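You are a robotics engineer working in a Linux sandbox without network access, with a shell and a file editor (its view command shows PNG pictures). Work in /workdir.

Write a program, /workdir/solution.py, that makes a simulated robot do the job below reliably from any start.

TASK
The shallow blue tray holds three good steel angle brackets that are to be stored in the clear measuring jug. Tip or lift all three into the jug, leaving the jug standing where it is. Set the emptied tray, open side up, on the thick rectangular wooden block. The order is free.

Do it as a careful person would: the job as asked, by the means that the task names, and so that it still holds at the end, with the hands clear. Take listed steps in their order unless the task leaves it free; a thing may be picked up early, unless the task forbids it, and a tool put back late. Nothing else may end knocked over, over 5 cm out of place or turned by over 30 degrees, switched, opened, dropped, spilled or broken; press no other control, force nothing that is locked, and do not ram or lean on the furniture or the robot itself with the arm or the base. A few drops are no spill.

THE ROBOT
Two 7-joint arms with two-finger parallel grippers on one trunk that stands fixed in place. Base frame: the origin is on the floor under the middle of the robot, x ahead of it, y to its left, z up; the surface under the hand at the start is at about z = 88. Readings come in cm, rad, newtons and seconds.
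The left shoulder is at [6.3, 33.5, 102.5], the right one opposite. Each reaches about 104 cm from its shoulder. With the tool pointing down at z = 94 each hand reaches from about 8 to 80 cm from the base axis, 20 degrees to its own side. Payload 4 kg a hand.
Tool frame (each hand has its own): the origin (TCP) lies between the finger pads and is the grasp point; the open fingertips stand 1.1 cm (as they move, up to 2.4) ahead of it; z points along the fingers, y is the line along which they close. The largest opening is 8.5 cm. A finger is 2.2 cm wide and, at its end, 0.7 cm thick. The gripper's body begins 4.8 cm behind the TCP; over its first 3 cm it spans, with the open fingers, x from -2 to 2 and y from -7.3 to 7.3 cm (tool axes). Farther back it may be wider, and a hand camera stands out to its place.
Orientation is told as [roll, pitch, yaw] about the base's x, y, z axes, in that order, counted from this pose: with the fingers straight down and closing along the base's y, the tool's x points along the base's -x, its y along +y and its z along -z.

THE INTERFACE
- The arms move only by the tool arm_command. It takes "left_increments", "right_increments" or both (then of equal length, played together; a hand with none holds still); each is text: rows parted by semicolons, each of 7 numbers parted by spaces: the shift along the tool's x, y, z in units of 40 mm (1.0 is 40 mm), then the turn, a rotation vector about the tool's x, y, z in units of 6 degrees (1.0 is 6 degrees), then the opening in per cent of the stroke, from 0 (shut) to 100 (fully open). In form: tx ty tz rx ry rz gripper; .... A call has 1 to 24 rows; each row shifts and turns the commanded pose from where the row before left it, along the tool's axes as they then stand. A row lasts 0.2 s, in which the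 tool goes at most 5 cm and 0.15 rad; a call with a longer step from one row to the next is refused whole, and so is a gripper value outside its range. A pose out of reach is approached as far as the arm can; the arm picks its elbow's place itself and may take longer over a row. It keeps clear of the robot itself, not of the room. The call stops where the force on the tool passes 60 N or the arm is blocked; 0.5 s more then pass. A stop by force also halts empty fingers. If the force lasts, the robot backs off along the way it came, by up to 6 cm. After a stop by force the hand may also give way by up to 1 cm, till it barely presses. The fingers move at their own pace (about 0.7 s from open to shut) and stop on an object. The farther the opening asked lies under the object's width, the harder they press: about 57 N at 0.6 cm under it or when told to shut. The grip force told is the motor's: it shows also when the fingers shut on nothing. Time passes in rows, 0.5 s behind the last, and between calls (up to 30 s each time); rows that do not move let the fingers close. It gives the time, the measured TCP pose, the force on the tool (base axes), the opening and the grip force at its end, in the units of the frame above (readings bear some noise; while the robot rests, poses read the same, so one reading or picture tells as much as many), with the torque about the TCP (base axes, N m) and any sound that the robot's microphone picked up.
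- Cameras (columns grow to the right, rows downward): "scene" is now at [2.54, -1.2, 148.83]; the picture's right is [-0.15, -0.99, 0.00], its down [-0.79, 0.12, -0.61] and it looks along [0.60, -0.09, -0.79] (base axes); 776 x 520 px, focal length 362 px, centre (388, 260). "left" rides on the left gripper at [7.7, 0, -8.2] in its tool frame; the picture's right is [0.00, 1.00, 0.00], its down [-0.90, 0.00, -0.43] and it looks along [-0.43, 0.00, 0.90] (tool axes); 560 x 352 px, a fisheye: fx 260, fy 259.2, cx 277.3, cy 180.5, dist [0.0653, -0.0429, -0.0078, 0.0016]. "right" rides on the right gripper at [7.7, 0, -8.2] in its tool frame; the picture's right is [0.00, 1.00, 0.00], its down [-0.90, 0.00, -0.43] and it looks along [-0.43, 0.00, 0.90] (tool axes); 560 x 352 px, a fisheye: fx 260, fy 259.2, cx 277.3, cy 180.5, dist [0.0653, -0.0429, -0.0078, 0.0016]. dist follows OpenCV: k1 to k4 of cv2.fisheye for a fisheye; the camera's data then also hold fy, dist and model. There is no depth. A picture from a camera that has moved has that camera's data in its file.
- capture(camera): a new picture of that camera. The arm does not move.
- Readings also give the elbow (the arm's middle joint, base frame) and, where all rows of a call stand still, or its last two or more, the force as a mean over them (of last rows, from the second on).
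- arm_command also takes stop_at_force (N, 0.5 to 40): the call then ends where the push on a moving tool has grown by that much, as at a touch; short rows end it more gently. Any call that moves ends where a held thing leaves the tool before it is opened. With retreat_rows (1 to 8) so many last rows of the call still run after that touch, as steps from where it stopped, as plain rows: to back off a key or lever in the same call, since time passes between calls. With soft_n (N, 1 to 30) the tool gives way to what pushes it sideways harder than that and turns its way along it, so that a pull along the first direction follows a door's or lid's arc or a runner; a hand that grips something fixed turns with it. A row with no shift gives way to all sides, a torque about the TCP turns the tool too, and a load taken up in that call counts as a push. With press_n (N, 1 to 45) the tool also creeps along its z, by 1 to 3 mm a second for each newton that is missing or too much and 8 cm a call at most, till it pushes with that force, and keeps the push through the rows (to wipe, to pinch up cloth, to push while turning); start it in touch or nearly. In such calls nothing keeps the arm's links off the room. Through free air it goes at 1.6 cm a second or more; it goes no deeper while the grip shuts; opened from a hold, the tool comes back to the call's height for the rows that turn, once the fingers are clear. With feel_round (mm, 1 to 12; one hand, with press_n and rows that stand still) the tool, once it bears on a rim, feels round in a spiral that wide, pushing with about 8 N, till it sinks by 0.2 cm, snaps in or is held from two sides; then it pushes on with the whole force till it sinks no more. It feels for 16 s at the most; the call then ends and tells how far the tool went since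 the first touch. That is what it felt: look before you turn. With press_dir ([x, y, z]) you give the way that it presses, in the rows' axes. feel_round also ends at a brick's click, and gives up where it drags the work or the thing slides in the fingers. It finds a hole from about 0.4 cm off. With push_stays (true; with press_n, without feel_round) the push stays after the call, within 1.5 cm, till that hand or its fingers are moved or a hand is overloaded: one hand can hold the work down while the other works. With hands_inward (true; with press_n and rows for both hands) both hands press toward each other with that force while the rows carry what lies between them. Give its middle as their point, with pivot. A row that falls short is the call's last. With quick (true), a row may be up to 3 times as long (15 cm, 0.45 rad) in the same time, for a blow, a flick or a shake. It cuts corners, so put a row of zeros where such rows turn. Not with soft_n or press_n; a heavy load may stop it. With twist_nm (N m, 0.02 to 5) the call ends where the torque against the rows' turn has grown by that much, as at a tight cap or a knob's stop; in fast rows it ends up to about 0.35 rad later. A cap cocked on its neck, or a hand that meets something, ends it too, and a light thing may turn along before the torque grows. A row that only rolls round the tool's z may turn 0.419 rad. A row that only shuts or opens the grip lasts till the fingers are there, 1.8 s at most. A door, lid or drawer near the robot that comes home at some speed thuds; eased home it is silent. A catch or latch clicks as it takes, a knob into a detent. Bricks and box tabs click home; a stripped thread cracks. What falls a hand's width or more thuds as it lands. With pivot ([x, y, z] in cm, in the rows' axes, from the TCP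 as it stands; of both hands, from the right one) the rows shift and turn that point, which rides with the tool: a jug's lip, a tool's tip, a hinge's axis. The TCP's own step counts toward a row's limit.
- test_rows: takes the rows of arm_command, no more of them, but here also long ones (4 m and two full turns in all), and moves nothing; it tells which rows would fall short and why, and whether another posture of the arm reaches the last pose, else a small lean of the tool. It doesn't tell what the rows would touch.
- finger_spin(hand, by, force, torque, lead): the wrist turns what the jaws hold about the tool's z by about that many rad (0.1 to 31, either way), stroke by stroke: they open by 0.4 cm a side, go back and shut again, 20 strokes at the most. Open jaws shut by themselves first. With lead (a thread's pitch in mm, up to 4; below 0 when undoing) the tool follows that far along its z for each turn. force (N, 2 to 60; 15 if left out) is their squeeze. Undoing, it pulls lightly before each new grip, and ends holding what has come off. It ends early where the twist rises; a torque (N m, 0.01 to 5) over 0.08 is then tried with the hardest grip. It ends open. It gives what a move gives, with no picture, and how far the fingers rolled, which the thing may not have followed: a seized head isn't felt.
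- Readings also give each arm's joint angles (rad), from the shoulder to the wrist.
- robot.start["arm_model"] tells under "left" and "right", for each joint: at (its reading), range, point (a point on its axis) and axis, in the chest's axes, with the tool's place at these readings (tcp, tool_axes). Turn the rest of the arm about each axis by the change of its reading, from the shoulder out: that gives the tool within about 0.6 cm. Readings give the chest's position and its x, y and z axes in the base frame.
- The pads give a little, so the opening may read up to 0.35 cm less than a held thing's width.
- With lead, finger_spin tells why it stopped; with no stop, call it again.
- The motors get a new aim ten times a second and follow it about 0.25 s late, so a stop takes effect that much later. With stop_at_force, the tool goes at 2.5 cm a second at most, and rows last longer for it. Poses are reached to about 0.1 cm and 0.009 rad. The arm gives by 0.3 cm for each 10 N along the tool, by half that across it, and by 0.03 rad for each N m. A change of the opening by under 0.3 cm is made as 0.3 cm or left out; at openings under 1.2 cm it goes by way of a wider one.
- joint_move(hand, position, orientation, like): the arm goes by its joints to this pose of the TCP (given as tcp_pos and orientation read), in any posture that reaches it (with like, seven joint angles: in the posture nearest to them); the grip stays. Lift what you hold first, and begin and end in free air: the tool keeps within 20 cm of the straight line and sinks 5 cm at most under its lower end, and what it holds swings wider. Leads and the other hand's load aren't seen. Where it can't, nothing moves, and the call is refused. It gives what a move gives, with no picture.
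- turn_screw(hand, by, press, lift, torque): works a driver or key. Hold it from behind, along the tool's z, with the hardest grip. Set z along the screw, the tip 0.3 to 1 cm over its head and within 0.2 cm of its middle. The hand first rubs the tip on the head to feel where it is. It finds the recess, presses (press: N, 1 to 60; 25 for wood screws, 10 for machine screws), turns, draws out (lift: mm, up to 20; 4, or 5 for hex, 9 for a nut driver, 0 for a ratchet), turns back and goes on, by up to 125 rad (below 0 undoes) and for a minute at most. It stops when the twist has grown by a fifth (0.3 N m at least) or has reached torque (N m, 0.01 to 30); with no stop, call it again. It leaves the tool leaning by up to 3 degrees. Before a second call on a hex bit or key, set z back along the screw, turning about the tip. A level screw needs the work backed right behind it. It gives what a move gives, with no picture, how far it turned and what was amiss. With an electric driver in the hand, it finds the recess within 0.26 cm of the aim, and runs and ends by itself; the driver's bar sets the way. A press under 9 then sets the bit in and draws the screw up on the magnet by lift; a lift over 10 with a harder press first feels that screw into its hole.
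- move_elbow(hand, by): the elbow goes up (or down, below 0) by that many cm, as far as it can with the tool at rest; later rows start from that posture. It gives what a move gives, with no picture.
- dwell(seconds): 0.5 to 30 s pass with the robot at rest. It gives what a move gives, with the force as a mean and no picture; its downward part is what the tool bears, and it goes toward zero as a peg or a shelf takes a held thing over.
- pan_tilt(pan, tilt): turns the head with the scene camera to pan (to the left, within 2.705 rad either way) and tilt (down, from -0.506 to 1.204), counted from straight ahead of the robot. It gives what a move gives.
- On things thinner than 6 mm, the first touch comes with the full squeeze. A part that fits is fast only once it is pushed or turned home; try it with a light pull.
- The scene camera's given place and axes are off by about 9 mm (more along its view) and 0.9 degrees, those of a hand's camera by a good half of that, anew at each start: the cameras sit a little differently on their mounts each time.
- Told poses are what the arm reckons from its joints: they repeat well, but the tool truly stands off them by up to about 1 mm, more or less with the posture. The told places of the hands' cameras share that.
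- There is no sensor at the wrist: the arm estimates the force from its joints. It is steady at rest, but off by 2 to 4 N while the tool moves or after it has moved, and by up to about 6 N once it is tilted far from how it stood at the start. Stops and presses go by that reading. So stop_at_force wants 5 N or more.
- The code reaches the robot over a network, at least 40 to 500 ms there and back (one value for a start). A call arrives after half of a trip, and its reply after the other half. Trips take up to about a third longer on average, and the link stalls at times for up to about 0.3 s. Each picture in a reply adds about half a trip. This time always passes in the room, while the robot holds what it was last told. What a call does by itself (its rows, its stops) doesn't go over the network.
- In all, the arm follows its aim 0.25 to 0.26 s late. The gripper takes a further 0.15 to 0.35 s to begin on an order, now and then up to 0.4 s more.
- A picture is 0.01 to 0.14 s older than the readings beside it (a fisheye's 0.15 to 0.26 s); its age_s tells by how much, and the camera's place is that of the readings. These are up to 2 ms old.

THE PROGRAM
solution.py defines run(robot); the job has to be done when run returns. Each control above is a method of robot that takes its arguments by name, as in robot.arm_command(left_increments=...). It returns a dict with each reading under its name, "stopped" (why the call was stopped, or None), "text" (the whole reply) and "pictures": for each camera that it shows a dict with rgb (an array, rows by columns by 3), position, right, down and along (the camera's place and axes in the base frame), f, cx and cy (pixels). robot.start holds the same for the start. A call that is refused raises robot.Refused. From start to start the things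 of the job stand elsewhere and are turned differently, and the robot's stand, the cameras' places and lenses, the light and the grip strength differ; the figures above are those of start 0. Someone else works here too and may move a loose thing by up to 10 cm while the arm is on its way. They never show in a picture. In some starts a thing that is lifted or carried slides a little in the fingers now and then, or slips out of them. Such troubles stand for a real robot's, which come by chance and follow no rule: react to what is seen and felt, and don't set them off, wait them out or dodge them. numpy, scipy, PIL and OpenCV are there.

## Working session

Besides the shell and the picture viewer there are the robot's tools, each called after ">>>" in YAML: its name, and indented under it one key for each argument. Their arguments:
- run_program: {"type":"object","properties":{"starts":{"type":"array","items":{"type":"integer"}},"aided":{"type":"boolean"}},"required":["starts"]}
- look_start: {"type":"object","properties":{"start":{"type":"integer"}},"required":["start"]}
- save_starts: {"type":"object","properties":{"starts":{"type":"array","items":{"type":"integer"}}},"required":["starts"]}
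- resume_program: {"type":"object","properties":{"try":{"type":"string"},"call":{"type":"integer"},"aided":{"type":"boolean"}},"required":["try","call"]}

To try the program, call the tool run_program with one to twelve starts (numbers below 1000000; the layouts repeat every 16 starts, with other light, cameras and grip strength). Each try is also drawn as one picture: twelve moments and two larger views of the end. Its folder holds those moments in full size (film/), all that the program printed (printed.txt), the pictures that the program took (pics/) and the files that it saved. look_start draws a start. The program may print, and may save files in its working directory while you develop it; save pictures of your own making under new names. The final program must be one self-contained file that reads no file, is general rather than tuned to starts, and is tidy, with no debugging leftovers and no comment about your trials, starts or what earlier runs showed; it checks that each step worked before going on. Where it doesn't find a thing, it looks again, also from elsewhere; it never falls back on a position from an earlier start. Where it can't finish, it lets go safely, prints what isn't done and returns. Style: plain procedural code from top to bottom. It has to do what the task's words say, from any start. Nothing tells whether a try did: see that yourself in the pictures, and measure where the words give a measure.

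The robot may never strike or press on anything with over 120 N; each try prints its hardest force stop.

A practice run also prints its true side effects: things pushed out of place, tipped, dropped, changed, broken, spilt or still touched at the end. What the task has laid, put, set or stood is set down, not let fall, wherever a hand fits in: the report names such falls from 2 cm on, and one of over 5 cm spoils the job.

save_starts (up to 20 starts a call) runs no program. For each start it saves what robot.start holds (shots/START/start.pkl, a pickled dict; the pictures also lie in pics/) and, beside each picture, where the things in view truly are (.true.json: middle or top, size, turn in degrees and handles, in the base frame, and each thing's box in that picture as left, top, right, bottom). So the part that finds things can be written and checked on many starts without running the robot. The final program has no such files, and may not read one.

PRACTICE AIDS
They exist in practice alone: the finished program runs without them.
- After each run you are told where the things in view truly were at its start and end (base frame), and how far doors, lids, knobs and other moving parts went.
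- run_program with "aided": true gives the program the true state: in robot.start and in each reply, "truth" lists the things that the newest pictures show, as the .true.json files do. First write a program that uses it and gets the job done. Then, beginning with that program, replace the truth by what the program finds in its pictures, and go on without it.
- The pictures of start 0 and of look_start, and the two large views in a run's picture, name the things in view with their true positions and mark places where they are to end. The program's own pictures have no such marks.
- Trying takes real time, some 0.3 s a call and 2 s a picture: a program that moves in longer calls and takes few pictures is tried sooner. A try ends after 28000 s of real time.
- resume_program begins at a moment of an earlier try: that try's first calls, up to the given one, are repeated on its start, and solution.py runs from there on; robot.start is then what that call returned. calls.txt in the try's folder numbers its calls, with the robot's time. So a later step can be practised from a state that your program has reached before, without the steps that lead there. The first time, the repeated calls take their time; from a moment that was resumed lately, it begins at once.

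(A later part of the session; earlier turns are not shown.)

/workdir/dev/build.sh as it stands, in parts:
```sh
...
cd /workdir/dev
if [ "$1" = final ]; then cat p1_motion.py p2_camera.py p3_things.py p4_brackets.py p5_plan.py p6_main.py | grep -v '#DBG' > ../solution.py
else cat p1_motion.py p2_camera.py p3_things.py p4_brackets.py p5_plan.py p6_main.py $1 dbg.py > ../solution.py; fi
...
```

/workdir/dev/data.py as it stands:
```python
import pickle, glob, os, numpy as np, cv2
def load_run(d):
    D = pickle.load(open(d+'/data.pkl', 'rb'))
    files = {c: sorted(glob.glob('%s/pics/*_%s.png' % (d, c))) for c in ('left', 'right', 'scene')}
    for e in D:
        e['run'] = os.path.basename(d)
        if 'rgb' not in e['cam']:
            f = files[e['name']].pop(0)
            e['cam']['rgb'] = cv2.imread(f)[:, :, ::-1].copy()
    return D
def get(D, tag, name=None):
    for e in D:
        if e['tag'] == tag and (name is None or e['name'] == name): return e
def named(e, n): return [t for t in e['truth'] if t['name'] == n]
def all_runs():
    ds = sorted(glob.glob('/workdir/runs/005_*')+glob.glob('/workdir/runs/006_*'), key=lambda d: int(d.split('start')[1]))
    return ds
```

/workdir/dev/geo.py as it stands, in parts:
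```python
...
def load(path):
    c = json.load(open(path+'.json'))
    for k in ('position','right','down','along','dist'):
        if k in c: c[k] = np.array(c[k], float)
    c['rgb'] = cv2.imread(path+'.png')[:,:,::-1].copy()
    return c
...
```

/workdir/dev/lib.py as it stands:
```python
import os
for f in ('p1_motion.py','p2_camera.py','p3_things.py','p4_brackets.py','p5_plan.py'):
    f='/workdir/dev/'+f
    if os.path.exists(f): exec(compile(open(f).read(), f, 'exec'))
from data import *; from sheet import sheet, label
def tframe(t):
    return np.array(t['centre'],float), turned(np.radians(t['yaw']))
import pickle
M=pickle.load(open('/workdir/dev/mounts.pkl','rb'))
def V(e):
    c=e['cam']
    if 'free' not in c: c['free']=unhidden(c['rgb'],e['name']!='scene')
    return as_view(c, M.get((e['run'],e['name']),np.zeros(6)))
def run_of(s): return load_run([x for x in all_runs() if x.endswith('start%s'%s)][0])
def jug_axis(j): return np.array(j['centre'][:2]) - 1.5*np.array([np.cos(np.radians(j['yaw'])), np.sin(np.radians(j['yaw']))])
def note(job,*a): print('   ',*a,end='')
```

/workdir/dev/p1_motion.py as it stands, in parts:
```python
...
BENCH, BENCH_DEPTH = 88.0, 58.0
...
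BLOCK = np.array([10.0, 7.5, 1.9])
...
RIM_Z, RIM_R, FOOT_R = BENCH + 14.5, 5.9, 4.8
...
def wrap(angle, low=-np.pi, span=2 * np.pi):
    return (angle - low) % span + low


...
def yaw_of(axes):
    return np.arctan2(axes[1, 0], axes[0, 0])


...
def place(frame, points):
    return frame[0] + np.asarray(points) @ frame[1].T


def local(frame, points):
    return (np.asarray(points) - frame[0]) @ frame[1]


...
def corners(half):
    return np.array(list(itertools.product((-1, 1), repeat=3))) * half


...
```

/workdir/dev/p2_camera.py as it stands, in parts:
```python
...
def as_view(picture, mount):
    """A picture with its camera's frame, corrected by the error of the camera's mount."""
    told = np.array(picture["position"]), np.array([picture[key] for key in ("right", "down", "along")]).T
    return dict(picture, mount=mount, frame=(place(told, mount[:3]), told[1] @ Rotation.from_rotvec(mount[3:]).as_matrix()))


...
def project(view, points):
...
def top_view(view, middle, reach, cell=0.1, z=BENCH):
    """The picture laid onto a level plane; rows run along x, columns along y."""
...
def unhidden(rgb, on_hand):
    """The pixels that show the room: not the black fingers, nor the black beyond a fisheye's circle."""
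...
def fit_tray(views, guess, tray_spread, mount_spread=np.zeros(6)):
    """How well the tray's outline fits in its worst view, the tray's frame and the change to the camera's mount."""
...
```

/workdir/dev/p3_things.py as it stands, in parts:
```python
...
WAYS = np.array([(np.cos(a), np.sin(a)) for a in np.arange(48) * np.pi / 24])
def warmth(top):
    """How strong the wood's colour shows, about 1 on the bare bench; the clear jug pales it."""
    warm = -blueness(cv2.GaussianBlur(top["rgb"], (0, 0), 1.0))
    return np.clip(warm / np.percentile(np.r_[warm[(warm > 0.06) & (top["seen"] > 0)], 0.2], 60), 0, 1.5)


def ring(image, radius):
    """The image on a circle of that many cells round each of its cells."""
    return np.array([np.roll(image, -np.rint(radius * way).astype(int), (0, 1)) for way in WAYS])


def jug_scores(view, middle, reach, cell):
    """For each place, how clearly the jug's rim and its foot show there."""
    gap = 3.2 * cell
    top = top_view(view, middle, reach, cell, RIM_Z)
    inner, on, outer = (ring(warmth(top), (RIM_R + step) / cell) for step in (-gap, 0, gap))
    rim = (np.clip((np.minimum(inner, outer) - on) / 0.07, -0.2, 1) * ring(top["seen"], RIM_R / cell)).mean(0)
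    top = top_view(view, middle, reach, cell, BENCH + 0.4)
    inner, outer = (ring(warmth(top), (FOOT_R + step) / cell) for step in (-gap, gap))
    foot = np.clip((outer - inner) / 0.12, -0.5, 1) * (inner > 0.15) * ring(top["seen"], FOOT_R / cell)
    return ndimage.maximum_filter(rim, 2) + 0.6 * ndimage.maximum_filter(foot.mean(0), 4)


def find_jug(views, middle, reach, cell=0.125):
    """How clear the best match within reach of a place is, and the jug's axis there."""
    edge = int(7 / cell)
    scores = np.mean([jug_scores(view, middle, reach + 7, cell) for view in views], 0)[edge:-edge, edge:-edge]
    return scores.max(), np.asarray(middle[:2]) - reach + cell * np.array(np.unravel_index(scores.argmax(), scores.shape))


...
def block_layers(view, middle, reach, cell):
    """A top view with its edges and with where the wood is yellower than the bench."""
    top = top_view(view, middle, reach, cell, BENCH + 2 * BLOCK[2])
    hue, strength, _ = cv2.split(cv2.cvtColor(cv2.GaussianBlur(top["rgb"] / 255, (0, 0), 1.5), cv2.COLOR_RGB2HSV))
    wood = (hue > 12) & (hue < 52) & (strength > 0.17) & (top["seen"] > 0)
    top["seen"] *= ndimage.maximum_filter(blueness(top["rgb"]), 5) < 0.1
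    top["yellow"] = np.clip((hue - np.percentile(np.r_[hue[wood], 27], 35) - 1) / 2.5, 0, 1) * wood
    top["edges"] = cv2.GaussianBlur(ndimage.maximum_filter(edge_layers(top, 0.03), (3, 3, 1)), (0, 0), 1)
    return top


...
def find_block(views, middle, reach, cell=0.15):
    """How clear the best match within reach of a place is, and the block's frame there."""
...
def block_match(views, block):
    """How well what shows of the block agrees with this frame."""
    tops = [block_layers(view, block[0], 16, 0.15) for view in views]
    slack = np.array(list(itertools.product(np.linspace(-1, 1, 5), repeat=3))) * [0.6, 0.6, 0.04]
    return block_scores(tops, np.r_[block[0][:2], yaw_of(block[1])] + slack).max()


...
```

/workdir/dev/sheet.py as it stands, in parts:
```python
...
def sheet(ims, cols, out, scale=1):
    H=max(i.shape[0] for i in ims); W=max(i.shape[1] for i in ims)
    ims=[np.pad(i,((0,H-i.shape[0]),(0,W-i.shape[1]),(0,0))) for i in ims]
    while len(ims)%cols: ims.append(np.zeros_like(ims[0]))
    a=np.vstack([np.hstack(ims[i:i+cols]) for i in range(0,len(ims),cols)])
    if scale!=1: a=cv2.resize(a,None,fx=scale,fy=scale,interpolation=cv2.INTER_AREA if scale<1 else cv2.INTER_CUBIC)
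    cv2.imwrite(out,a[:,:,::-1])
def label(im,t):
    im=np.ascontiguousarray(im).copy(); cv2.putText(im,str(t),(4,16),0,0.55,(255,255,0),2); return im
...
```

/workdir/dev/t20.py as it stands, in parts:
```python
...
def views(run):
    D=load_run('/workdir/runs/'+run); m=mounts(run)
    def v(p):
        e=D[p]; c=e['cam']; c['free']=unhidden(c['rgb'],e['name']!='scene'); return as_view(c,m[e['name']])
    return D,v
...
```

View /workdir/view/z.png

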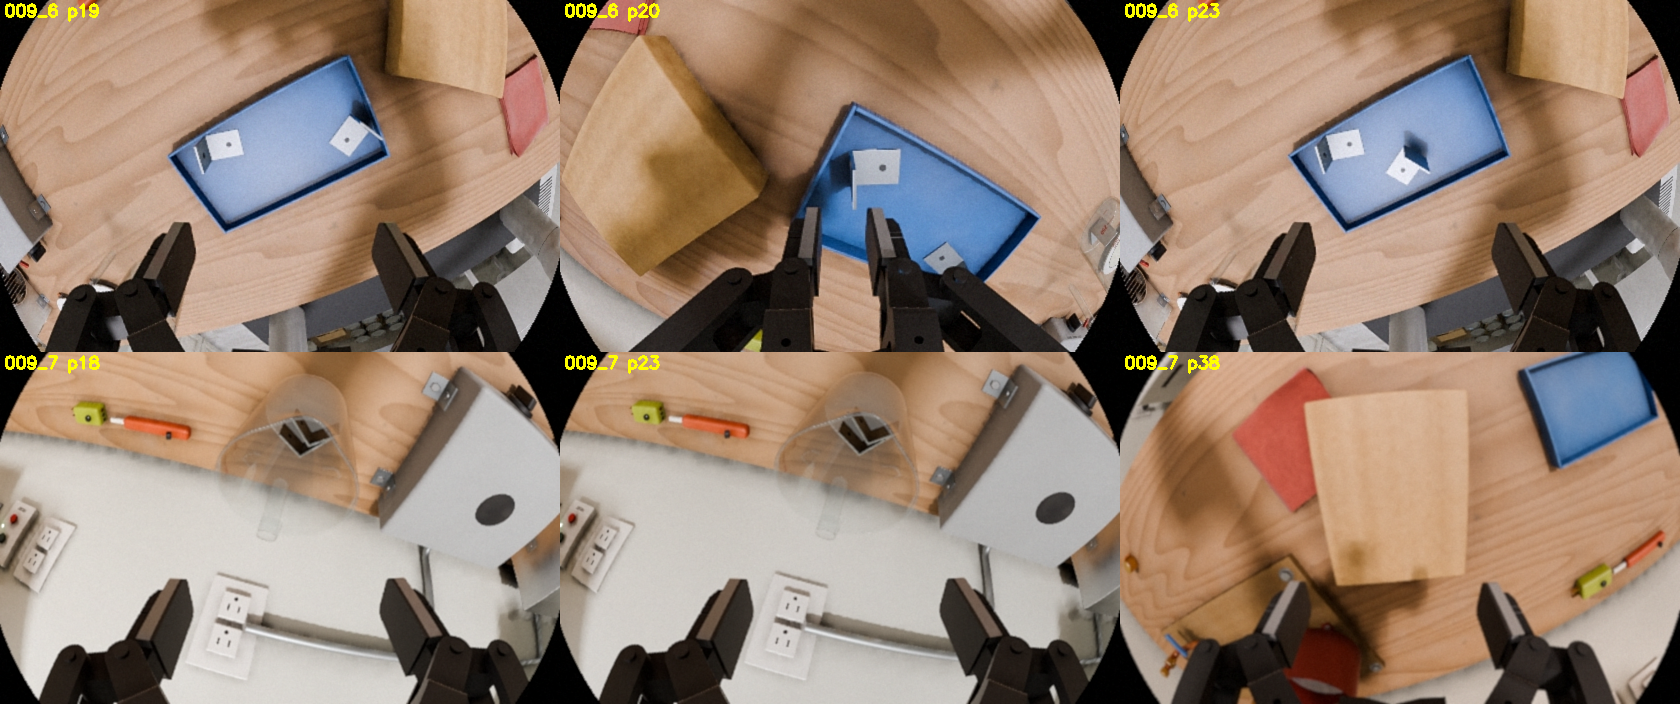

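```bash
cd /workdir/dev && cat > mkhead.py <<'E'
from lib import *
import json
out=[]
def add(tag,cam,truth):
    cam=dict(cam); cam['free']=np.ones(cam['rgb'].shape[:2],bool); v=as_view(cam,np.zeros(6))
    n=lambda k:[t for t in truth if t['name']==k]
    if not n('hinge tray'): return
    T=tframe(n('hinge tray')[0]); q,_,m=fit_tray([v],T,np.zeros(6),[.6,.6,.9,.012,.012,.012])
    out.append(dict(tag=tag,view=as_view(cam,m),tray=T,q=q,jug=n('measuring jug')[:1],block=n('butcher block sample')[:1]))
for d in all_runs():
    D=load_run(d); e=get(D,'scene0'); add('r'+d.split('start')[1],e['cam'],e['truth'])
for d in sorted(glob.glob('/workdir/runs/009_*')):
    e=load_run(d)[3]; add('q'+d.split('start')[1],e['cam'],e['truth'])
for d in sorted(glob.glob('/workdir/shots/*'),key=lambda d:int(d.split('/')[-1])):
    s=pickle.load(open(d+'/start.pkl','rb')); t=json.load(open(d+'/pics/000_scene.true.json'))
    add('s'+d.split('/')[-1],s['pictures']['scene'],t if isinstance(t,list) else t['things'])
pickle.dump(out,open('heads.pkl','wb')); print(len(out),[(o['tag'],round(o['q'],2)) for o in out if o['q']<0.8],[o['tag'] for o in out if not o['jug']])
E
python mkhead.py; cat > t21.py <<'E'
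from lib import *
import sys
H=pickle.load(open('heads.pkl','rb'))
from multiprocessing import Pool
def one(h):
    if not h['jug']: return
    v=h['view']; ax=jug_axis(h['jug'][0]); mid=h['tray'][0]+[4,0,0]; cell=0.22
    S=jug_scores(v,mid,59,cell); P=mid[:2]-59+cell*np.moveaxis(np.indices(S.shape),0,-1)
    ok=(np.abs(P-mid[:2]).max(-1)<52)&(P[...,0]<h['tray'][0][0]+33)&(P[...,0]>h['tray'][0][0]-23)
    d=np.linalg.norm(P-ax,axis=-1); F=np.where(ok&(d>6),S,-1); i=np.unravel_index(F.argmax(),F.shape)
    return h['tag'],S[d<3].max(),F.max(),(P[i]-h['tray'][0][:2]).round(),(ax-h['tray'][0][:2]).round()
R=[r for r in Pool(2).map(one,H) if r]
for r in sorted(R,key=lambda r:r[1]-r[2])[:22]: print('%s true %.2f false %.2f at %s jug %s'%r)
print('false',np.percentile([r[2] for r in R],[50,90,100]).round(2),'true',np.percentile([r[1] for r in R],[0,10,50]).round(2))
E
time python t21.py
```

```text
94 [] []
s1033 true 0.25 false 0.48 at [-2. 33.] jug [22. 27.]
s9 true 0.25 false 0.48 at [-12. -46.] jug [22. 27.]
s1038 true 0.29 false 0.48 at [-0. 17.] jug [16. 30.]
s1054 true 0.38 false 0.52 at [11. 43.] jug [16. 30.]
s1001 true 0.34 false 0.48 at [13. 44.] jug [22. 27.]
s1022 true 0.32 false 0.46 at [  0. -31.] jug [16. 30.]
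s1050 true 0.38 false 0.50 at [ 0. 26.] jug [18. 29.]
s1041 true 0.37 false 0.47 at [ -7. -10.] jug [21. 23.]
s1009 true 0.45 false 0.54 at [-21. -38.] jug [21. 23.]
s1031 true 0.47 false 0.55 at [-21. -40.] jug [21. 26.]
s10 true 0.45 false 0.52 at [  5. -28.] jug [18. 29.]
s1034 true 0.39 false 0.46 at [ 1. 25.] jug [18. 29.]
s7 true 0.43 false 0.49 at [-21. -40.] jug [21. 26.]
s14 true 0.46 false 0.52 at [12. 43.] jug [16. 30.]
s1057 true 0.41 false 0.46 at [-21. -36.] jug [21. 23.]
s1048 true 0.52 false 0.56 at [ 12. -21.] jug [16. 24.]
q8 true 0.61 false 0.63 at [  6. -41.] jug [16. 24.]
s1002 true 0.51 false 0.53 at [-0. 20.] jug [18. 29.]
s1047 true 0.42 false 0.44 at [-11. -23.] jug [21. 26.]
s1018 true 0.54 false 0.54 at [ 0. 27.] jug [18. 29.]
r7 true 0.52 false 0.52 at [ -5. -46.] jug [21. 26.]
q7 true 0.53 false 0.53 at [ -5. -46.] jug [21. 26.]
false [0.48 0.55 0.63] true [0.25 0.41 0.65]
real	0m14.787s
user	0m17.178s
sys	0m11.330s
```

```bash
cd /workdir/dev && cat > t22.py <<'E'
from lib import *
import sys
H={h['tag']:h for h in pickle.load(open('heads.pkl','rb'))}
ims=[]
for t in sys.argv[1:]:
    h=H[t]; v=h['view']; c=project(v,np.r_[jug_axis(h['jug'][0]),95]).astype(int)
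    im=np.pad(v['rgb'],((60,60),(60,60),(0,0)))[c[1]:c[1]+120,c[0]:c[0]+120]
    ims.append(label(cv2.resize(im,None,fx=2.5,fy=2.5,interpolation=cv2.INTER_CUBIC),t))
sheet(ims,5,'/workdir/view/z.png')
E
python t22.py s1033 s9 s1038 s1054 s1050 s1041 s1031 q8 r7 r9 r14 r10 r1 r0 r6
```

```text
(no output)
```

View /workdir/view/z.png

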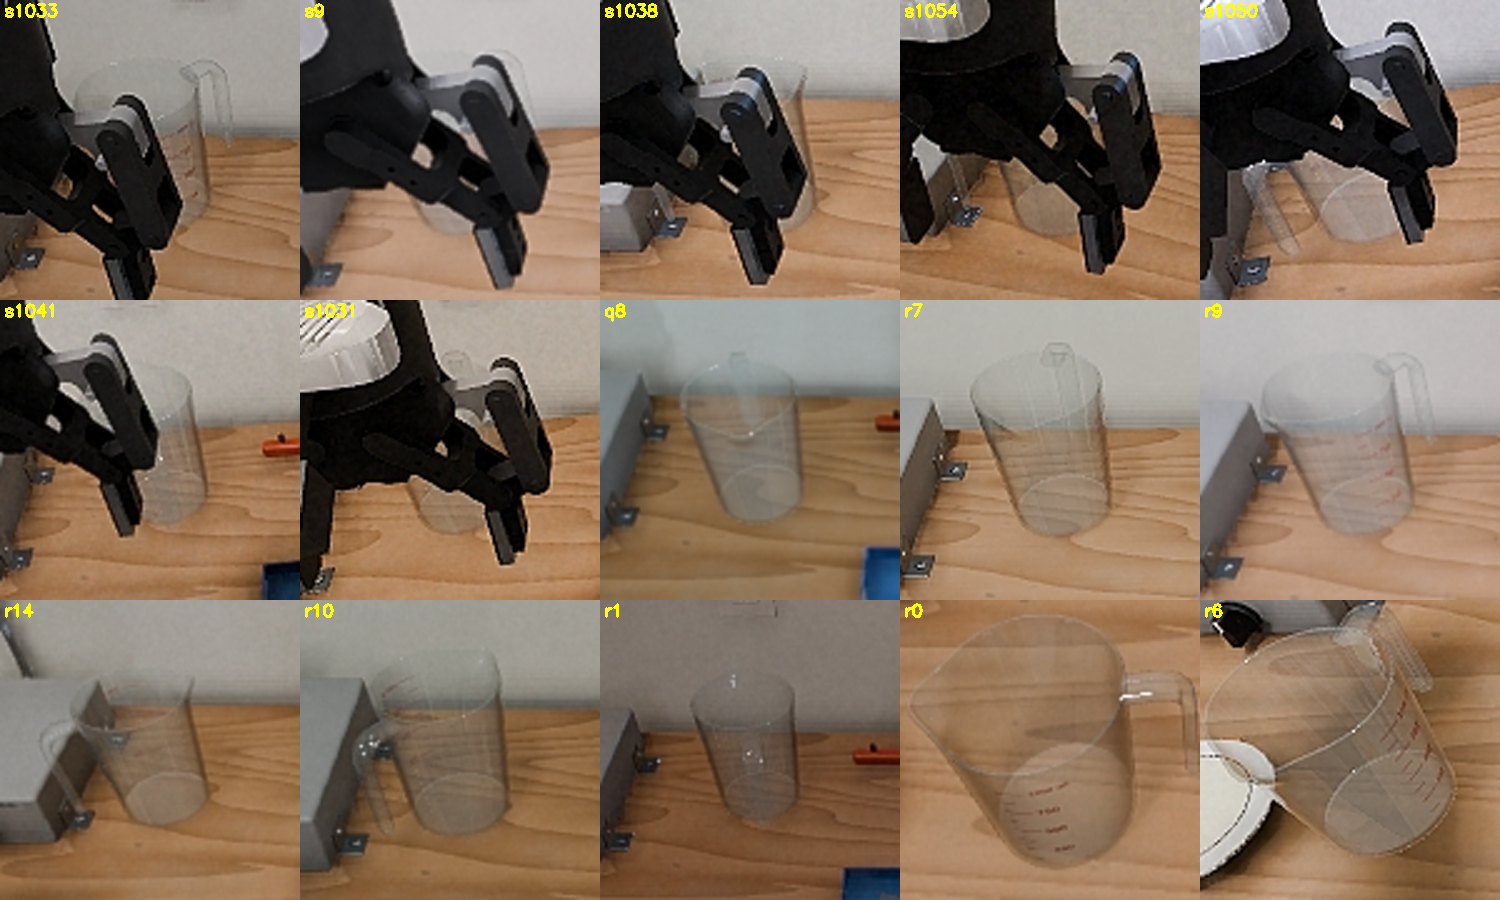

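```bash
cd /workdir/dev && cat t9.py && python - <<'E'
s=open('p3_things.py').read()
a=s.index('def jug_scores'); b=s.index('def find_jug')
s=s[:a]+'''def jug_scores(view, middle, reach, cell):
    """For each place, how clearly the jug's rim and its foot show there, and whether it pales the bench."""
    gap = 3.2 * cell
    top = top_view(view, middle, reach, cell, RIM_Z)
    inner, on, outer = (ring(warmth(top), (RIM_R + step) / cell) for step in (-gap, 0, gap))
    rim = (np.clip((np.minimum(inner, outer) - on) / 0.07, -0.2, 1) * ring(top["seen"], RIM_R / cell)).mean(0)
    top = top_view(view, middle, reach, cell, BENCH + 0.4)
    inner, outer = (ring(warmth(top), (FOOT_R + step) / cell) for step in (-gap, gap))
    foot = np.clip((outer - inner) / 0.12, -0.5, 1) * (inner > 0.15) * ring(top["seen"], FOOT_R / cell)
    bare = cv2.blur(np.clip((warmth(top) - 0.7) / 0.2, 0, 1) * top["seen"], (int(1.5 * FOOT_R / cell),) * 2)
    return (ndimage.maximum_filter(rim, 2) + 0.6 * ndimage.maximum_filter(foot.mean(0), 4)) * (1 - 0.7 * bare)


'''+s[b:]
open('p3_things.py','w').write(s)
s=open('t21.py').read()
s=s.replace("    S=jug","    px=project(v,np.array([np.r_[ax+4*w,z] for w in WAYS for z in (89,95,102)])).astype(int)\n    if np.mean(v['rgb'][px[:,1],px[:,0]].max(-1)<40)>0.12: return\n    S=jug").replace('[:22]','[:12]').replace("print('false'","print(len(R),'false'")
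open('t21.py','w').write(s)
E
python t21.py
```

```text
from lib import *
import time
for d in all_runs():
    D=load_run(d); j=named(get(D,'scene0'),'measuring jug')[0]; J=jug_axis(j); T=np.array(named(get(D,'scene0'),'hinge tray')[0]['centre'])
    t0=time.time(); s,a=find_jug([V(get(D,'scene0'))],[55,8],42,.22); o='scene %.2f e%.1f %.1fs'%(s,np.linalg.norm(a-J),time.time()-t0)
    for tags in (['jug0'],['jug1'],['jug0','jug1'],['over'],['in0']):
        if not get(D,tags[0]): continue
        vs=[V(get(D,t)) for t in tags]
        t0=time.time(); s,a=find_jug(vs,J+[3,-2],12); o+=' | %.2f e%.2f y%.0f'%(s,np.linalg.norm(a-J),np.degrees(wrap(handle_yaw(vs,a)-np.radians(j['yaw']))))
    s,a=find_jug([V(get(D,'jug0'))],J+[0,-16],12); s2,a=find_jug([V(get(D,'jug0'))],J+[0,16],12)
    print(d[-7:],j['tilt'],o,'false %.2f %.2f'%(s,s2))
r7 true 0.52 false 0.43 at [-22.  34.] jug [21. 26.]
s1039 true 0.43 false 0.34 at [17. 38.] jug [10. 33.]
r9 true 0.51 false 0.37 at [-0. 25.] jug [22. 27.]
q7 true 0.53 false 0.39 at [-22.  52.] jug [21. 26.]
r1 true 0.51 false 0.36 at [28. 24.] jug [21. 23.]
s1010 true 0.50 false 0.34 at [-21.  18.] jug [15. 29.]
s1059 true 0.68 false 0.51 at [17. 27.] jug [10. 24.]
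s1044 true 0.65 false 0.47 at [23. 31.] jug [15. 28.]
r3 true 0.61 false 0.43 at [-21.  36.] jug [10. 24.]
s1058 true 0.57 false 0.38 at [12. 43.] jug [15. 29.]
r10 true 0.51 false 0.31 at [ 4. -8.] jug [18. 29.]
s1014 true 0.55 false 0.35 at [-6. 33.] jug [-10.  28.]
58 false [0.38 0.45 0.52] true [0.43 0.52 0.75]
```

```bash
cd /workdir/dev && cat > mkblock.py <<'E'
from lib import *
import json
from t20 import views
out=[]
for d in sorted(glob.glob('/workdir/shots/*'),key=lambda d:int(d.split('/')[-1])):
    s=pickle.load(open(d+'/start.pkl','rb'))
    for c in ('right','left'):
        t=json.load(open(d+'/pics/000_%s.true.json'%c)); t=t if isinstance(t,list) else t['things']
        b=[x for x in t if x['name']=='butcher block sample']; T=[x for x in t if x['name']=='hinge tray']
        if not b: continue
        cam=dict(s['pictures'][c]); cam['free']=unhidden(cam['rgb'],True); v=as_view(cam,np.zeros(6)); B=tframe(b[0])
        px=project(v,place(B,corners(BLOCK)))
        if px.min()<0 or px[:,0].max()>559 or px[:,1].max()>351 or cam['free'][px[:,1].astype(int),px[:,0].astype(int)].mean()<0.8: continue
        out.append(dict(tag=d.split('/')[-1]+c[0],views=[v],block=B))
for d in all_runs():
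    D=load_run(d); e=get(D,'block0')
    if e: out.append(dict(tag='r'+d.split('start')[1],views=[V(e)],block=tframe(named(e,'butcher block sample')[0])))
D,v=views('009_start7'); out.append(dict(tag='q7',views=[v(38)],block=tframe(named(D[38],'butcher block sample')[0])))
pickle.dump(out,open('blocks.pkl','wb')); print(len(out))
E
python mkblock.py; cat > t23.py <<'E'
from lib import *
Bs=pickle.load(open('blocks.pkl','rb'))+[dict(tag='h'+h['tag'],views=[h['view']],block=tframe(h['block'][0])) for h in pickle.load(open('heads.pkl','rb')) if h['tag'][0] in 'rq']
R=[]
for b in Bs:
    top=top_view(b['views'][0],b['block'][0],24,.15,91.8)
    hue,st,val=cv2.split(cv2.cvtColor(cv2.GaussianBlur(top['rgb']/255,(0,0),1.5),cv2.COLOR_RGB2HSV))
    P=top['origin']+.15*np.moveaxis(np.indices(hue.shape),0,-1); L=np.abs(local(b['block'],np.dstack([P,0*hue])))[...,:2]-BLOCK[:2]
    wood=(hue>12)&(hue<52)&(st>.17)&(top['seen']>0); i=(L.max(-1)<-1)&wood; o=(L.max(-1)>4)&wood
    R.append((b['tag'],np.percentile(hue[wood],35),np.percentile(hue[o],[10,50,80,90]).round(1),np.percentile(hue[i],[10,50,90]).round(1),np.median(st[o]),np.median(st[i]),block_match(b['views'],b['block'])))
for r in sorted(R,key=lambda r:r[3][1]-r[1])[:14]+sorted(R,key=lambda r:r[3][1]-r[1])[-4:]: print('%s ref %.1f bench %s block %s sat %.2f %.2f score %.2f'%r)
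E
python t23.py
```

```text
76Traceback (most recent call last):
  File "/workdir/dev/t23.py", line 9, in <module>
    R.append((b['tag'],np.percentile(hue[wood],35),np.percentile(hue[o],[10,50,80,90]).round(1),np.percentile(hue[i],[10,50,90]).round(1),np.median(st[o]),np.median(st[i]),block_match(b['views'],b['block'])))
                                                                                                ~~~~~~~~~~~~~^^^^^^^^^^^^^^^^^^^
    return _quantile_unchecked(
        a, q, axis, out, overwrite_input, method, keepdims, weights)
    return _ureduce(a,
                    func=_quantile_ureduce_func,
    ...<5 lines>...
                    overwrite_input=overwrite_input,
                    method=method)
    r = func(a, **kwargs)
    result = _quantile(arr,
                       quantiles=q,
    ...<2 lines>...
                       out=out,
                       weights=wgt)
    slices_having_nans = np.isnan(arr[-1, ...])
                                  ~~~^^^^^^^^^
IndexError: index -1 is out of bounds for axis 0 with size 0
```

```bash
cd /workdir/dev && sed -i 's/^    R.append/    if i.sum()<100: print("no wood",b["tag"],np.median(hue[L.max(-1)<-1]),np.median(st[L.max(-1)<-1]),top["seen"][L.max(-1)<-1].mean()); continue\n    R.append/' t23.py && python t23.py
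```

```text
no wood 1029l 178.8335 0.31297675 1.0
q7 ref 25.7 bench [24.7 26.  27.1 27.8] block [27.1 28.  29.2] sat 0.46 0.36 score 0.68
2r ref 27.9 bench [26.7 28.2 33.2 34.4] block [29.7 30.3 31. ] sat 0.51 0.51 score 0.44
r7 ref 25.6 bench [24.5 25.9 26.9 27.3] block [27.3 28.1 29. ] sat 0.44 0.37 score 0.73
1010r ref 29.1 bench [28.1 29.3 31.8 33.7] block [31.8 32.3 32.8] sat 0.42 0.37 score 0.64
1058r ref 27.1 bench [26.4 27.3 28.8 31.1] block [29.9 30.4 31.8] sat 0.52 0.46 score 0.73
r15 ref 28.0 bench [27.2 28.  29.4 31.7] block [30.9 31.4 33.6] sat 0.45 0.42 score 0.80
r5 ref 26.1 bench [25.1 26.3 27.7 29.5] block [28.9 29.5 30.1] sat 0.50 0.46 score 0.90
1031l ref 26.2 bench [22.4 26.4 28.3 28.9] block [29.  29.6 32.3] sat 0.47 0.39 score 0.66
5r ref 24.4 bench [22.6 24.8 26.3 28. ] block [26.2 27.9 28.7] sat 0.45 0.42 score 0.79
1001r ref 26.8 bench [26.3 27.  28.1 29.9] block [30.1 30.5 31.8] sat 0.51 0.48 score 0.92
1046r ref 24.6 bench [22.6 24.9 26.4 27.3] block [27.8 28.4 29.1] sat 0.47 0.44 score 0.78
hr3 ref 27.6 bench [26.7 27.7 30.6 31.2] block [31.1 31.4 31.8] sat 0.54 0.56 score 0.88
1004r ref 26.6 bench [26.  26.7 27.5 28.1] block [29.6 30.4 31.8] sat 0.41 0.41 score 0.83
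r4 ref 27.7 bench [26.9 27.9 29.3 31.6] block [30.7 31.6 33.1] sat 0.53 0.50 score 0.91
1r ref 24.0 bench [23.2 24.2 25.3 26.1] block [28.8 31.3 32.1] sat 0.45 0.56 score 0.94
1053l ref 34.7 bench [32.7 35.1 36.9 38.2] block [41.4 42.1 43.5] sat 0.29 0.46 score 0.70
1025r ref 25.8 bench [24.8 26.1 27.9 28.7] block [30.8 33.5 34.6] sat 0.33 0.51 score 0.91
1053r ref 27.1 bench [26.1 27.3 28.6 29.8] block [33.6 35.  36.3] sat 0.34 0.52 score 0.88
```

```bash
cd /workdir/dev && cat > t24.py <<'E'
from lib import *
from multiprocessing import Pool
import sys
Bs=[b for b in pickle.load(open('blocks.pkl','rb')) if b['tag']!='1029l']
Hs=[h for h in pickle.load(open('heads.pkl','rb')) if h['block']]
def err(f,B): return np.linalg.norm((f[0]-B[0])[:2]), abs(np.degrees(wrap(yaw_of(f[1])-yaw_of(B[1]),-np.pi/2,np.pi)))
def hand(b):
    s,f=find_block(b['views'],b['block'][0]+[2,-3,0],12); return (b['tag'],s)+err(f,b['block'])
def head(h):
    B=tframe(h['block'][0]); v=h['view']; px=project(v,place(B,corners(BLOCK*[.8,.8,1]))).astype(int)
    if np.mean(v['rgb'][px[:,1],px[:,0]].max(-1)<45)>0.1: return
    s,f=find_block([v],np.array([55,0,88.]),45,.25); return (h['tag'],s)+err(f,B)
with Pool(2) as p:
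  for R in (p.map(hand,Bs),[r for r in p.map(head,Hs) if r]):
    print(len(R),'scores',np.percentile([r[1] for r in R],[0,10,50]).round(2),'low:',['%s %.2f e%.1f y%.0f'%r for r in sorted(R,key=lambda r:r[1])[:7]],'bad:',['%s %.2f e%.1f y%.0f'%r for r in R if r[2]>2 or r[3]>5])
E
sed -i 's/35) - 1) \/ 2.5, 0, 1)/35) - 0.8) \/ 1.8, 0, 1)/' p3_things.py; time python t24.py; python t20.py | head -6
python - <<'E'
import sys; sys.path.insert(0,'/workdir/dev')
from lib import *
Bs={b['tag']:b for b in pickle.load(open('/workdir/dev/blocks.pkl','rb'))}
sheet([label(Bs[t]['views'][0]['rgb'],t) for t in ('1029l','2r','1010r')],3,'/workdir/view/z.png')
E
```

```text
75 scores [0.7  0.77 0.9 ] low: ['2r 0.70 e0.6 y0', '7l 0.73 e0.9 y0', '1009l 0.74 e1.9 y2', '1053l 0.75 e1.5 y1', '1035r 0.75 e0.5 y0', '1018l 0.76 e0.5 y1', '1025l 0.76 e1.8 y0'] bad: ['1015l 0.76 e2.5 y1']
75 scores [0.76 0.87 0.93] low: ['s1058 0.76 e0.4 y0', 's1042 0.83 e0.1 y0', 's1018 0.83 e0.1 y1', 's1008 0.84 e0.2 y1', 's1002 0.84 e0.1 y0', 's1050 0.85 e0.1 y0', 'r9 0.85 e0.2 y0'] bad: []
008_start0 [35] 0.70 [['0.67', '0.66', '0.60'], ['0.62', '0.68', '0.67'], ['0.51', '0.52', '0.37'], ['0.31', '0.39', '0.34']] 332
008_start0 [37] 0.70 [['0.70', '0.70', '0.63'], ['0.61', '0.67', '0.65'], ['0.57', '0.36', '0.36'], ['0.30', '0.38', '0.34']] 339
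008_start0 [39, 40, 41] 0.78 [['0.70', '0.49', '0.43'], ['0.71', '0.59', '0.42'], ['0.41', '0.52', '0.41'], ['0.29', '0.38', '0.30']] 470
008_start1 [35] 0.71 [['0.69', '0.66', '0.59'], ['0.70', '0.69', '0.71'], ['0.43', '0.41', '0.21'], ['0.48', '0.53', '0.24']] 361
008_start1 [43] 0.85 [['0.73', '0.73', '0.73'], ['0.72', '0.57', '0.48'], ['0.48', '0.48', '0.35'], ['0.49', '0.62', '0.41']] 350
008_start1 [44, 45, 46] 0.82 [['0.74', '0.55', '0.50'], ['0.67', '0.50', '0.43'], ['0.40', '0.43', '0.24'], ['0.28', '0.31', '0.25']] 334
real	0m35.328s
user	1m3.080s
sys	0m4.057s
```

View /workdir/view/z.png

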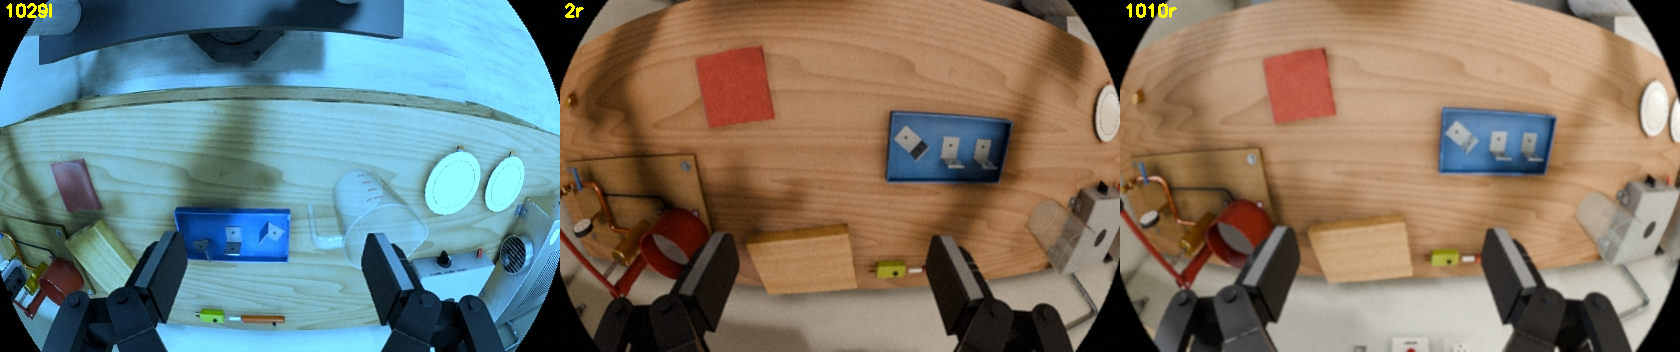

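```bash
cd /workdir/dev && cat > t25.py <<'E'
from lib import *
import json
R=[]
for d in sorted(glob.glob('/workdir/shots/*'),key=lambda d:int(d.split('/')[-1])):
    s=pickle.load(open(d+'/start.pkl','rb'))
    t=json.load(open(d+'/pics/000_scene.true.json')); t=t if isinstance(t,list) else t['things']
    T=np.array([x for x in t if x['name']=='hinge tray'][0]['centre'])
    for c in ('right','left','scene'):
        cam=dict(s['pictures'][c]); v=as_view(cam,np.zeros(6))
        P=np.array([(T[0]+x,T[1]+y,88) for x in np.arange(-20,-8) for y in np.arange(-24,15)])
        px=project(v,P).astype(int); ok=(px>0).all(1)&(px[:,0]<cam['rgb'].shape[1])&(px[:,1]<cam['rgb'].shape[0])
        col=np.median(cam['rgb'][px[ok,1],px[ok,0]],0)
        R.append((d.split('/')[-1],c,col,np.log(col[0]/col[1]),np.log(col[2]/col[1]),cam['rgb']))
a=np.array([r[3:5] for r in R]); print(np.percentile(a,[0,1,5,50,95,99,100],axis=0).round(2).T, np.percentile([r[2][1] for r in R],[0,5,50,95,100]))
m=np.median(a,0); R.sort(key=lambda r:-np.linalg.norm(np.array(r[3:5])-m))
for r in R[:12]: print(r[0],r[1],r[2],round(r[3],2),round(r[4],2))
sheet([label(cv2.resize(r[5],(560,352),interpolation=cv2.INTER_AREA),r[0]+r[1]) for r in R[:9]],3,'/workdir/view/z.png',0.8)
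print(json.load(open('/workdir/shots/1029/pics/000_left.json')))
E
python t25.py
```

```text
[[-0.35  0.12  0.18  0.25  0.33  0.38  0.39]
 [-0.5  -0.45 -0.4  -0.26 -0.16 -0.13  0.06]] [ 80.   108.35 137.25 167.   184.  ]
1029 left [122.  173.5 184.5] -0.35 0.06
1001 scene [145.   98.   59.5] 0.39 -0.5
1045 scene [112.   83.5  50.5] 0.29 -0.5
1011 scene [156. 112.  71.] 0.33 -0.46
14 left [155. 108.  70.] 0.36 -0.43
1 scene [117.  80.  53.] 0.38 -0.41
1017 left [167.5 150.5 134. ] 0.11 -0.12
1054 right [157. 107.  72.] 0.38 -0.4
1053 left [169. 156. 133.] 0.08 -0.16
10 scene [143. 105.  68.] 0.31 -0.43
14 scene [153. 112.  73.] 0.31 -0.43
1045 left [150.  109.5  71.5] 0.31 -0.43
{'position': [24.69, 19.11, 129.79], 'right': [0.0018, 1.0, 0.0013], 'down': [0.9024, -0.0022, 0.4309], 'along': [0.4309, 0.0004, -0.9024], 'f': 260.0, 'cx': 277.3, 'cy': 180.5, 'fy': 259.2, 'dist': [0.0653, -0.0429, -0.0078, 0.0016], 'model': 'fisheye', 'age_s': 0.23}
```

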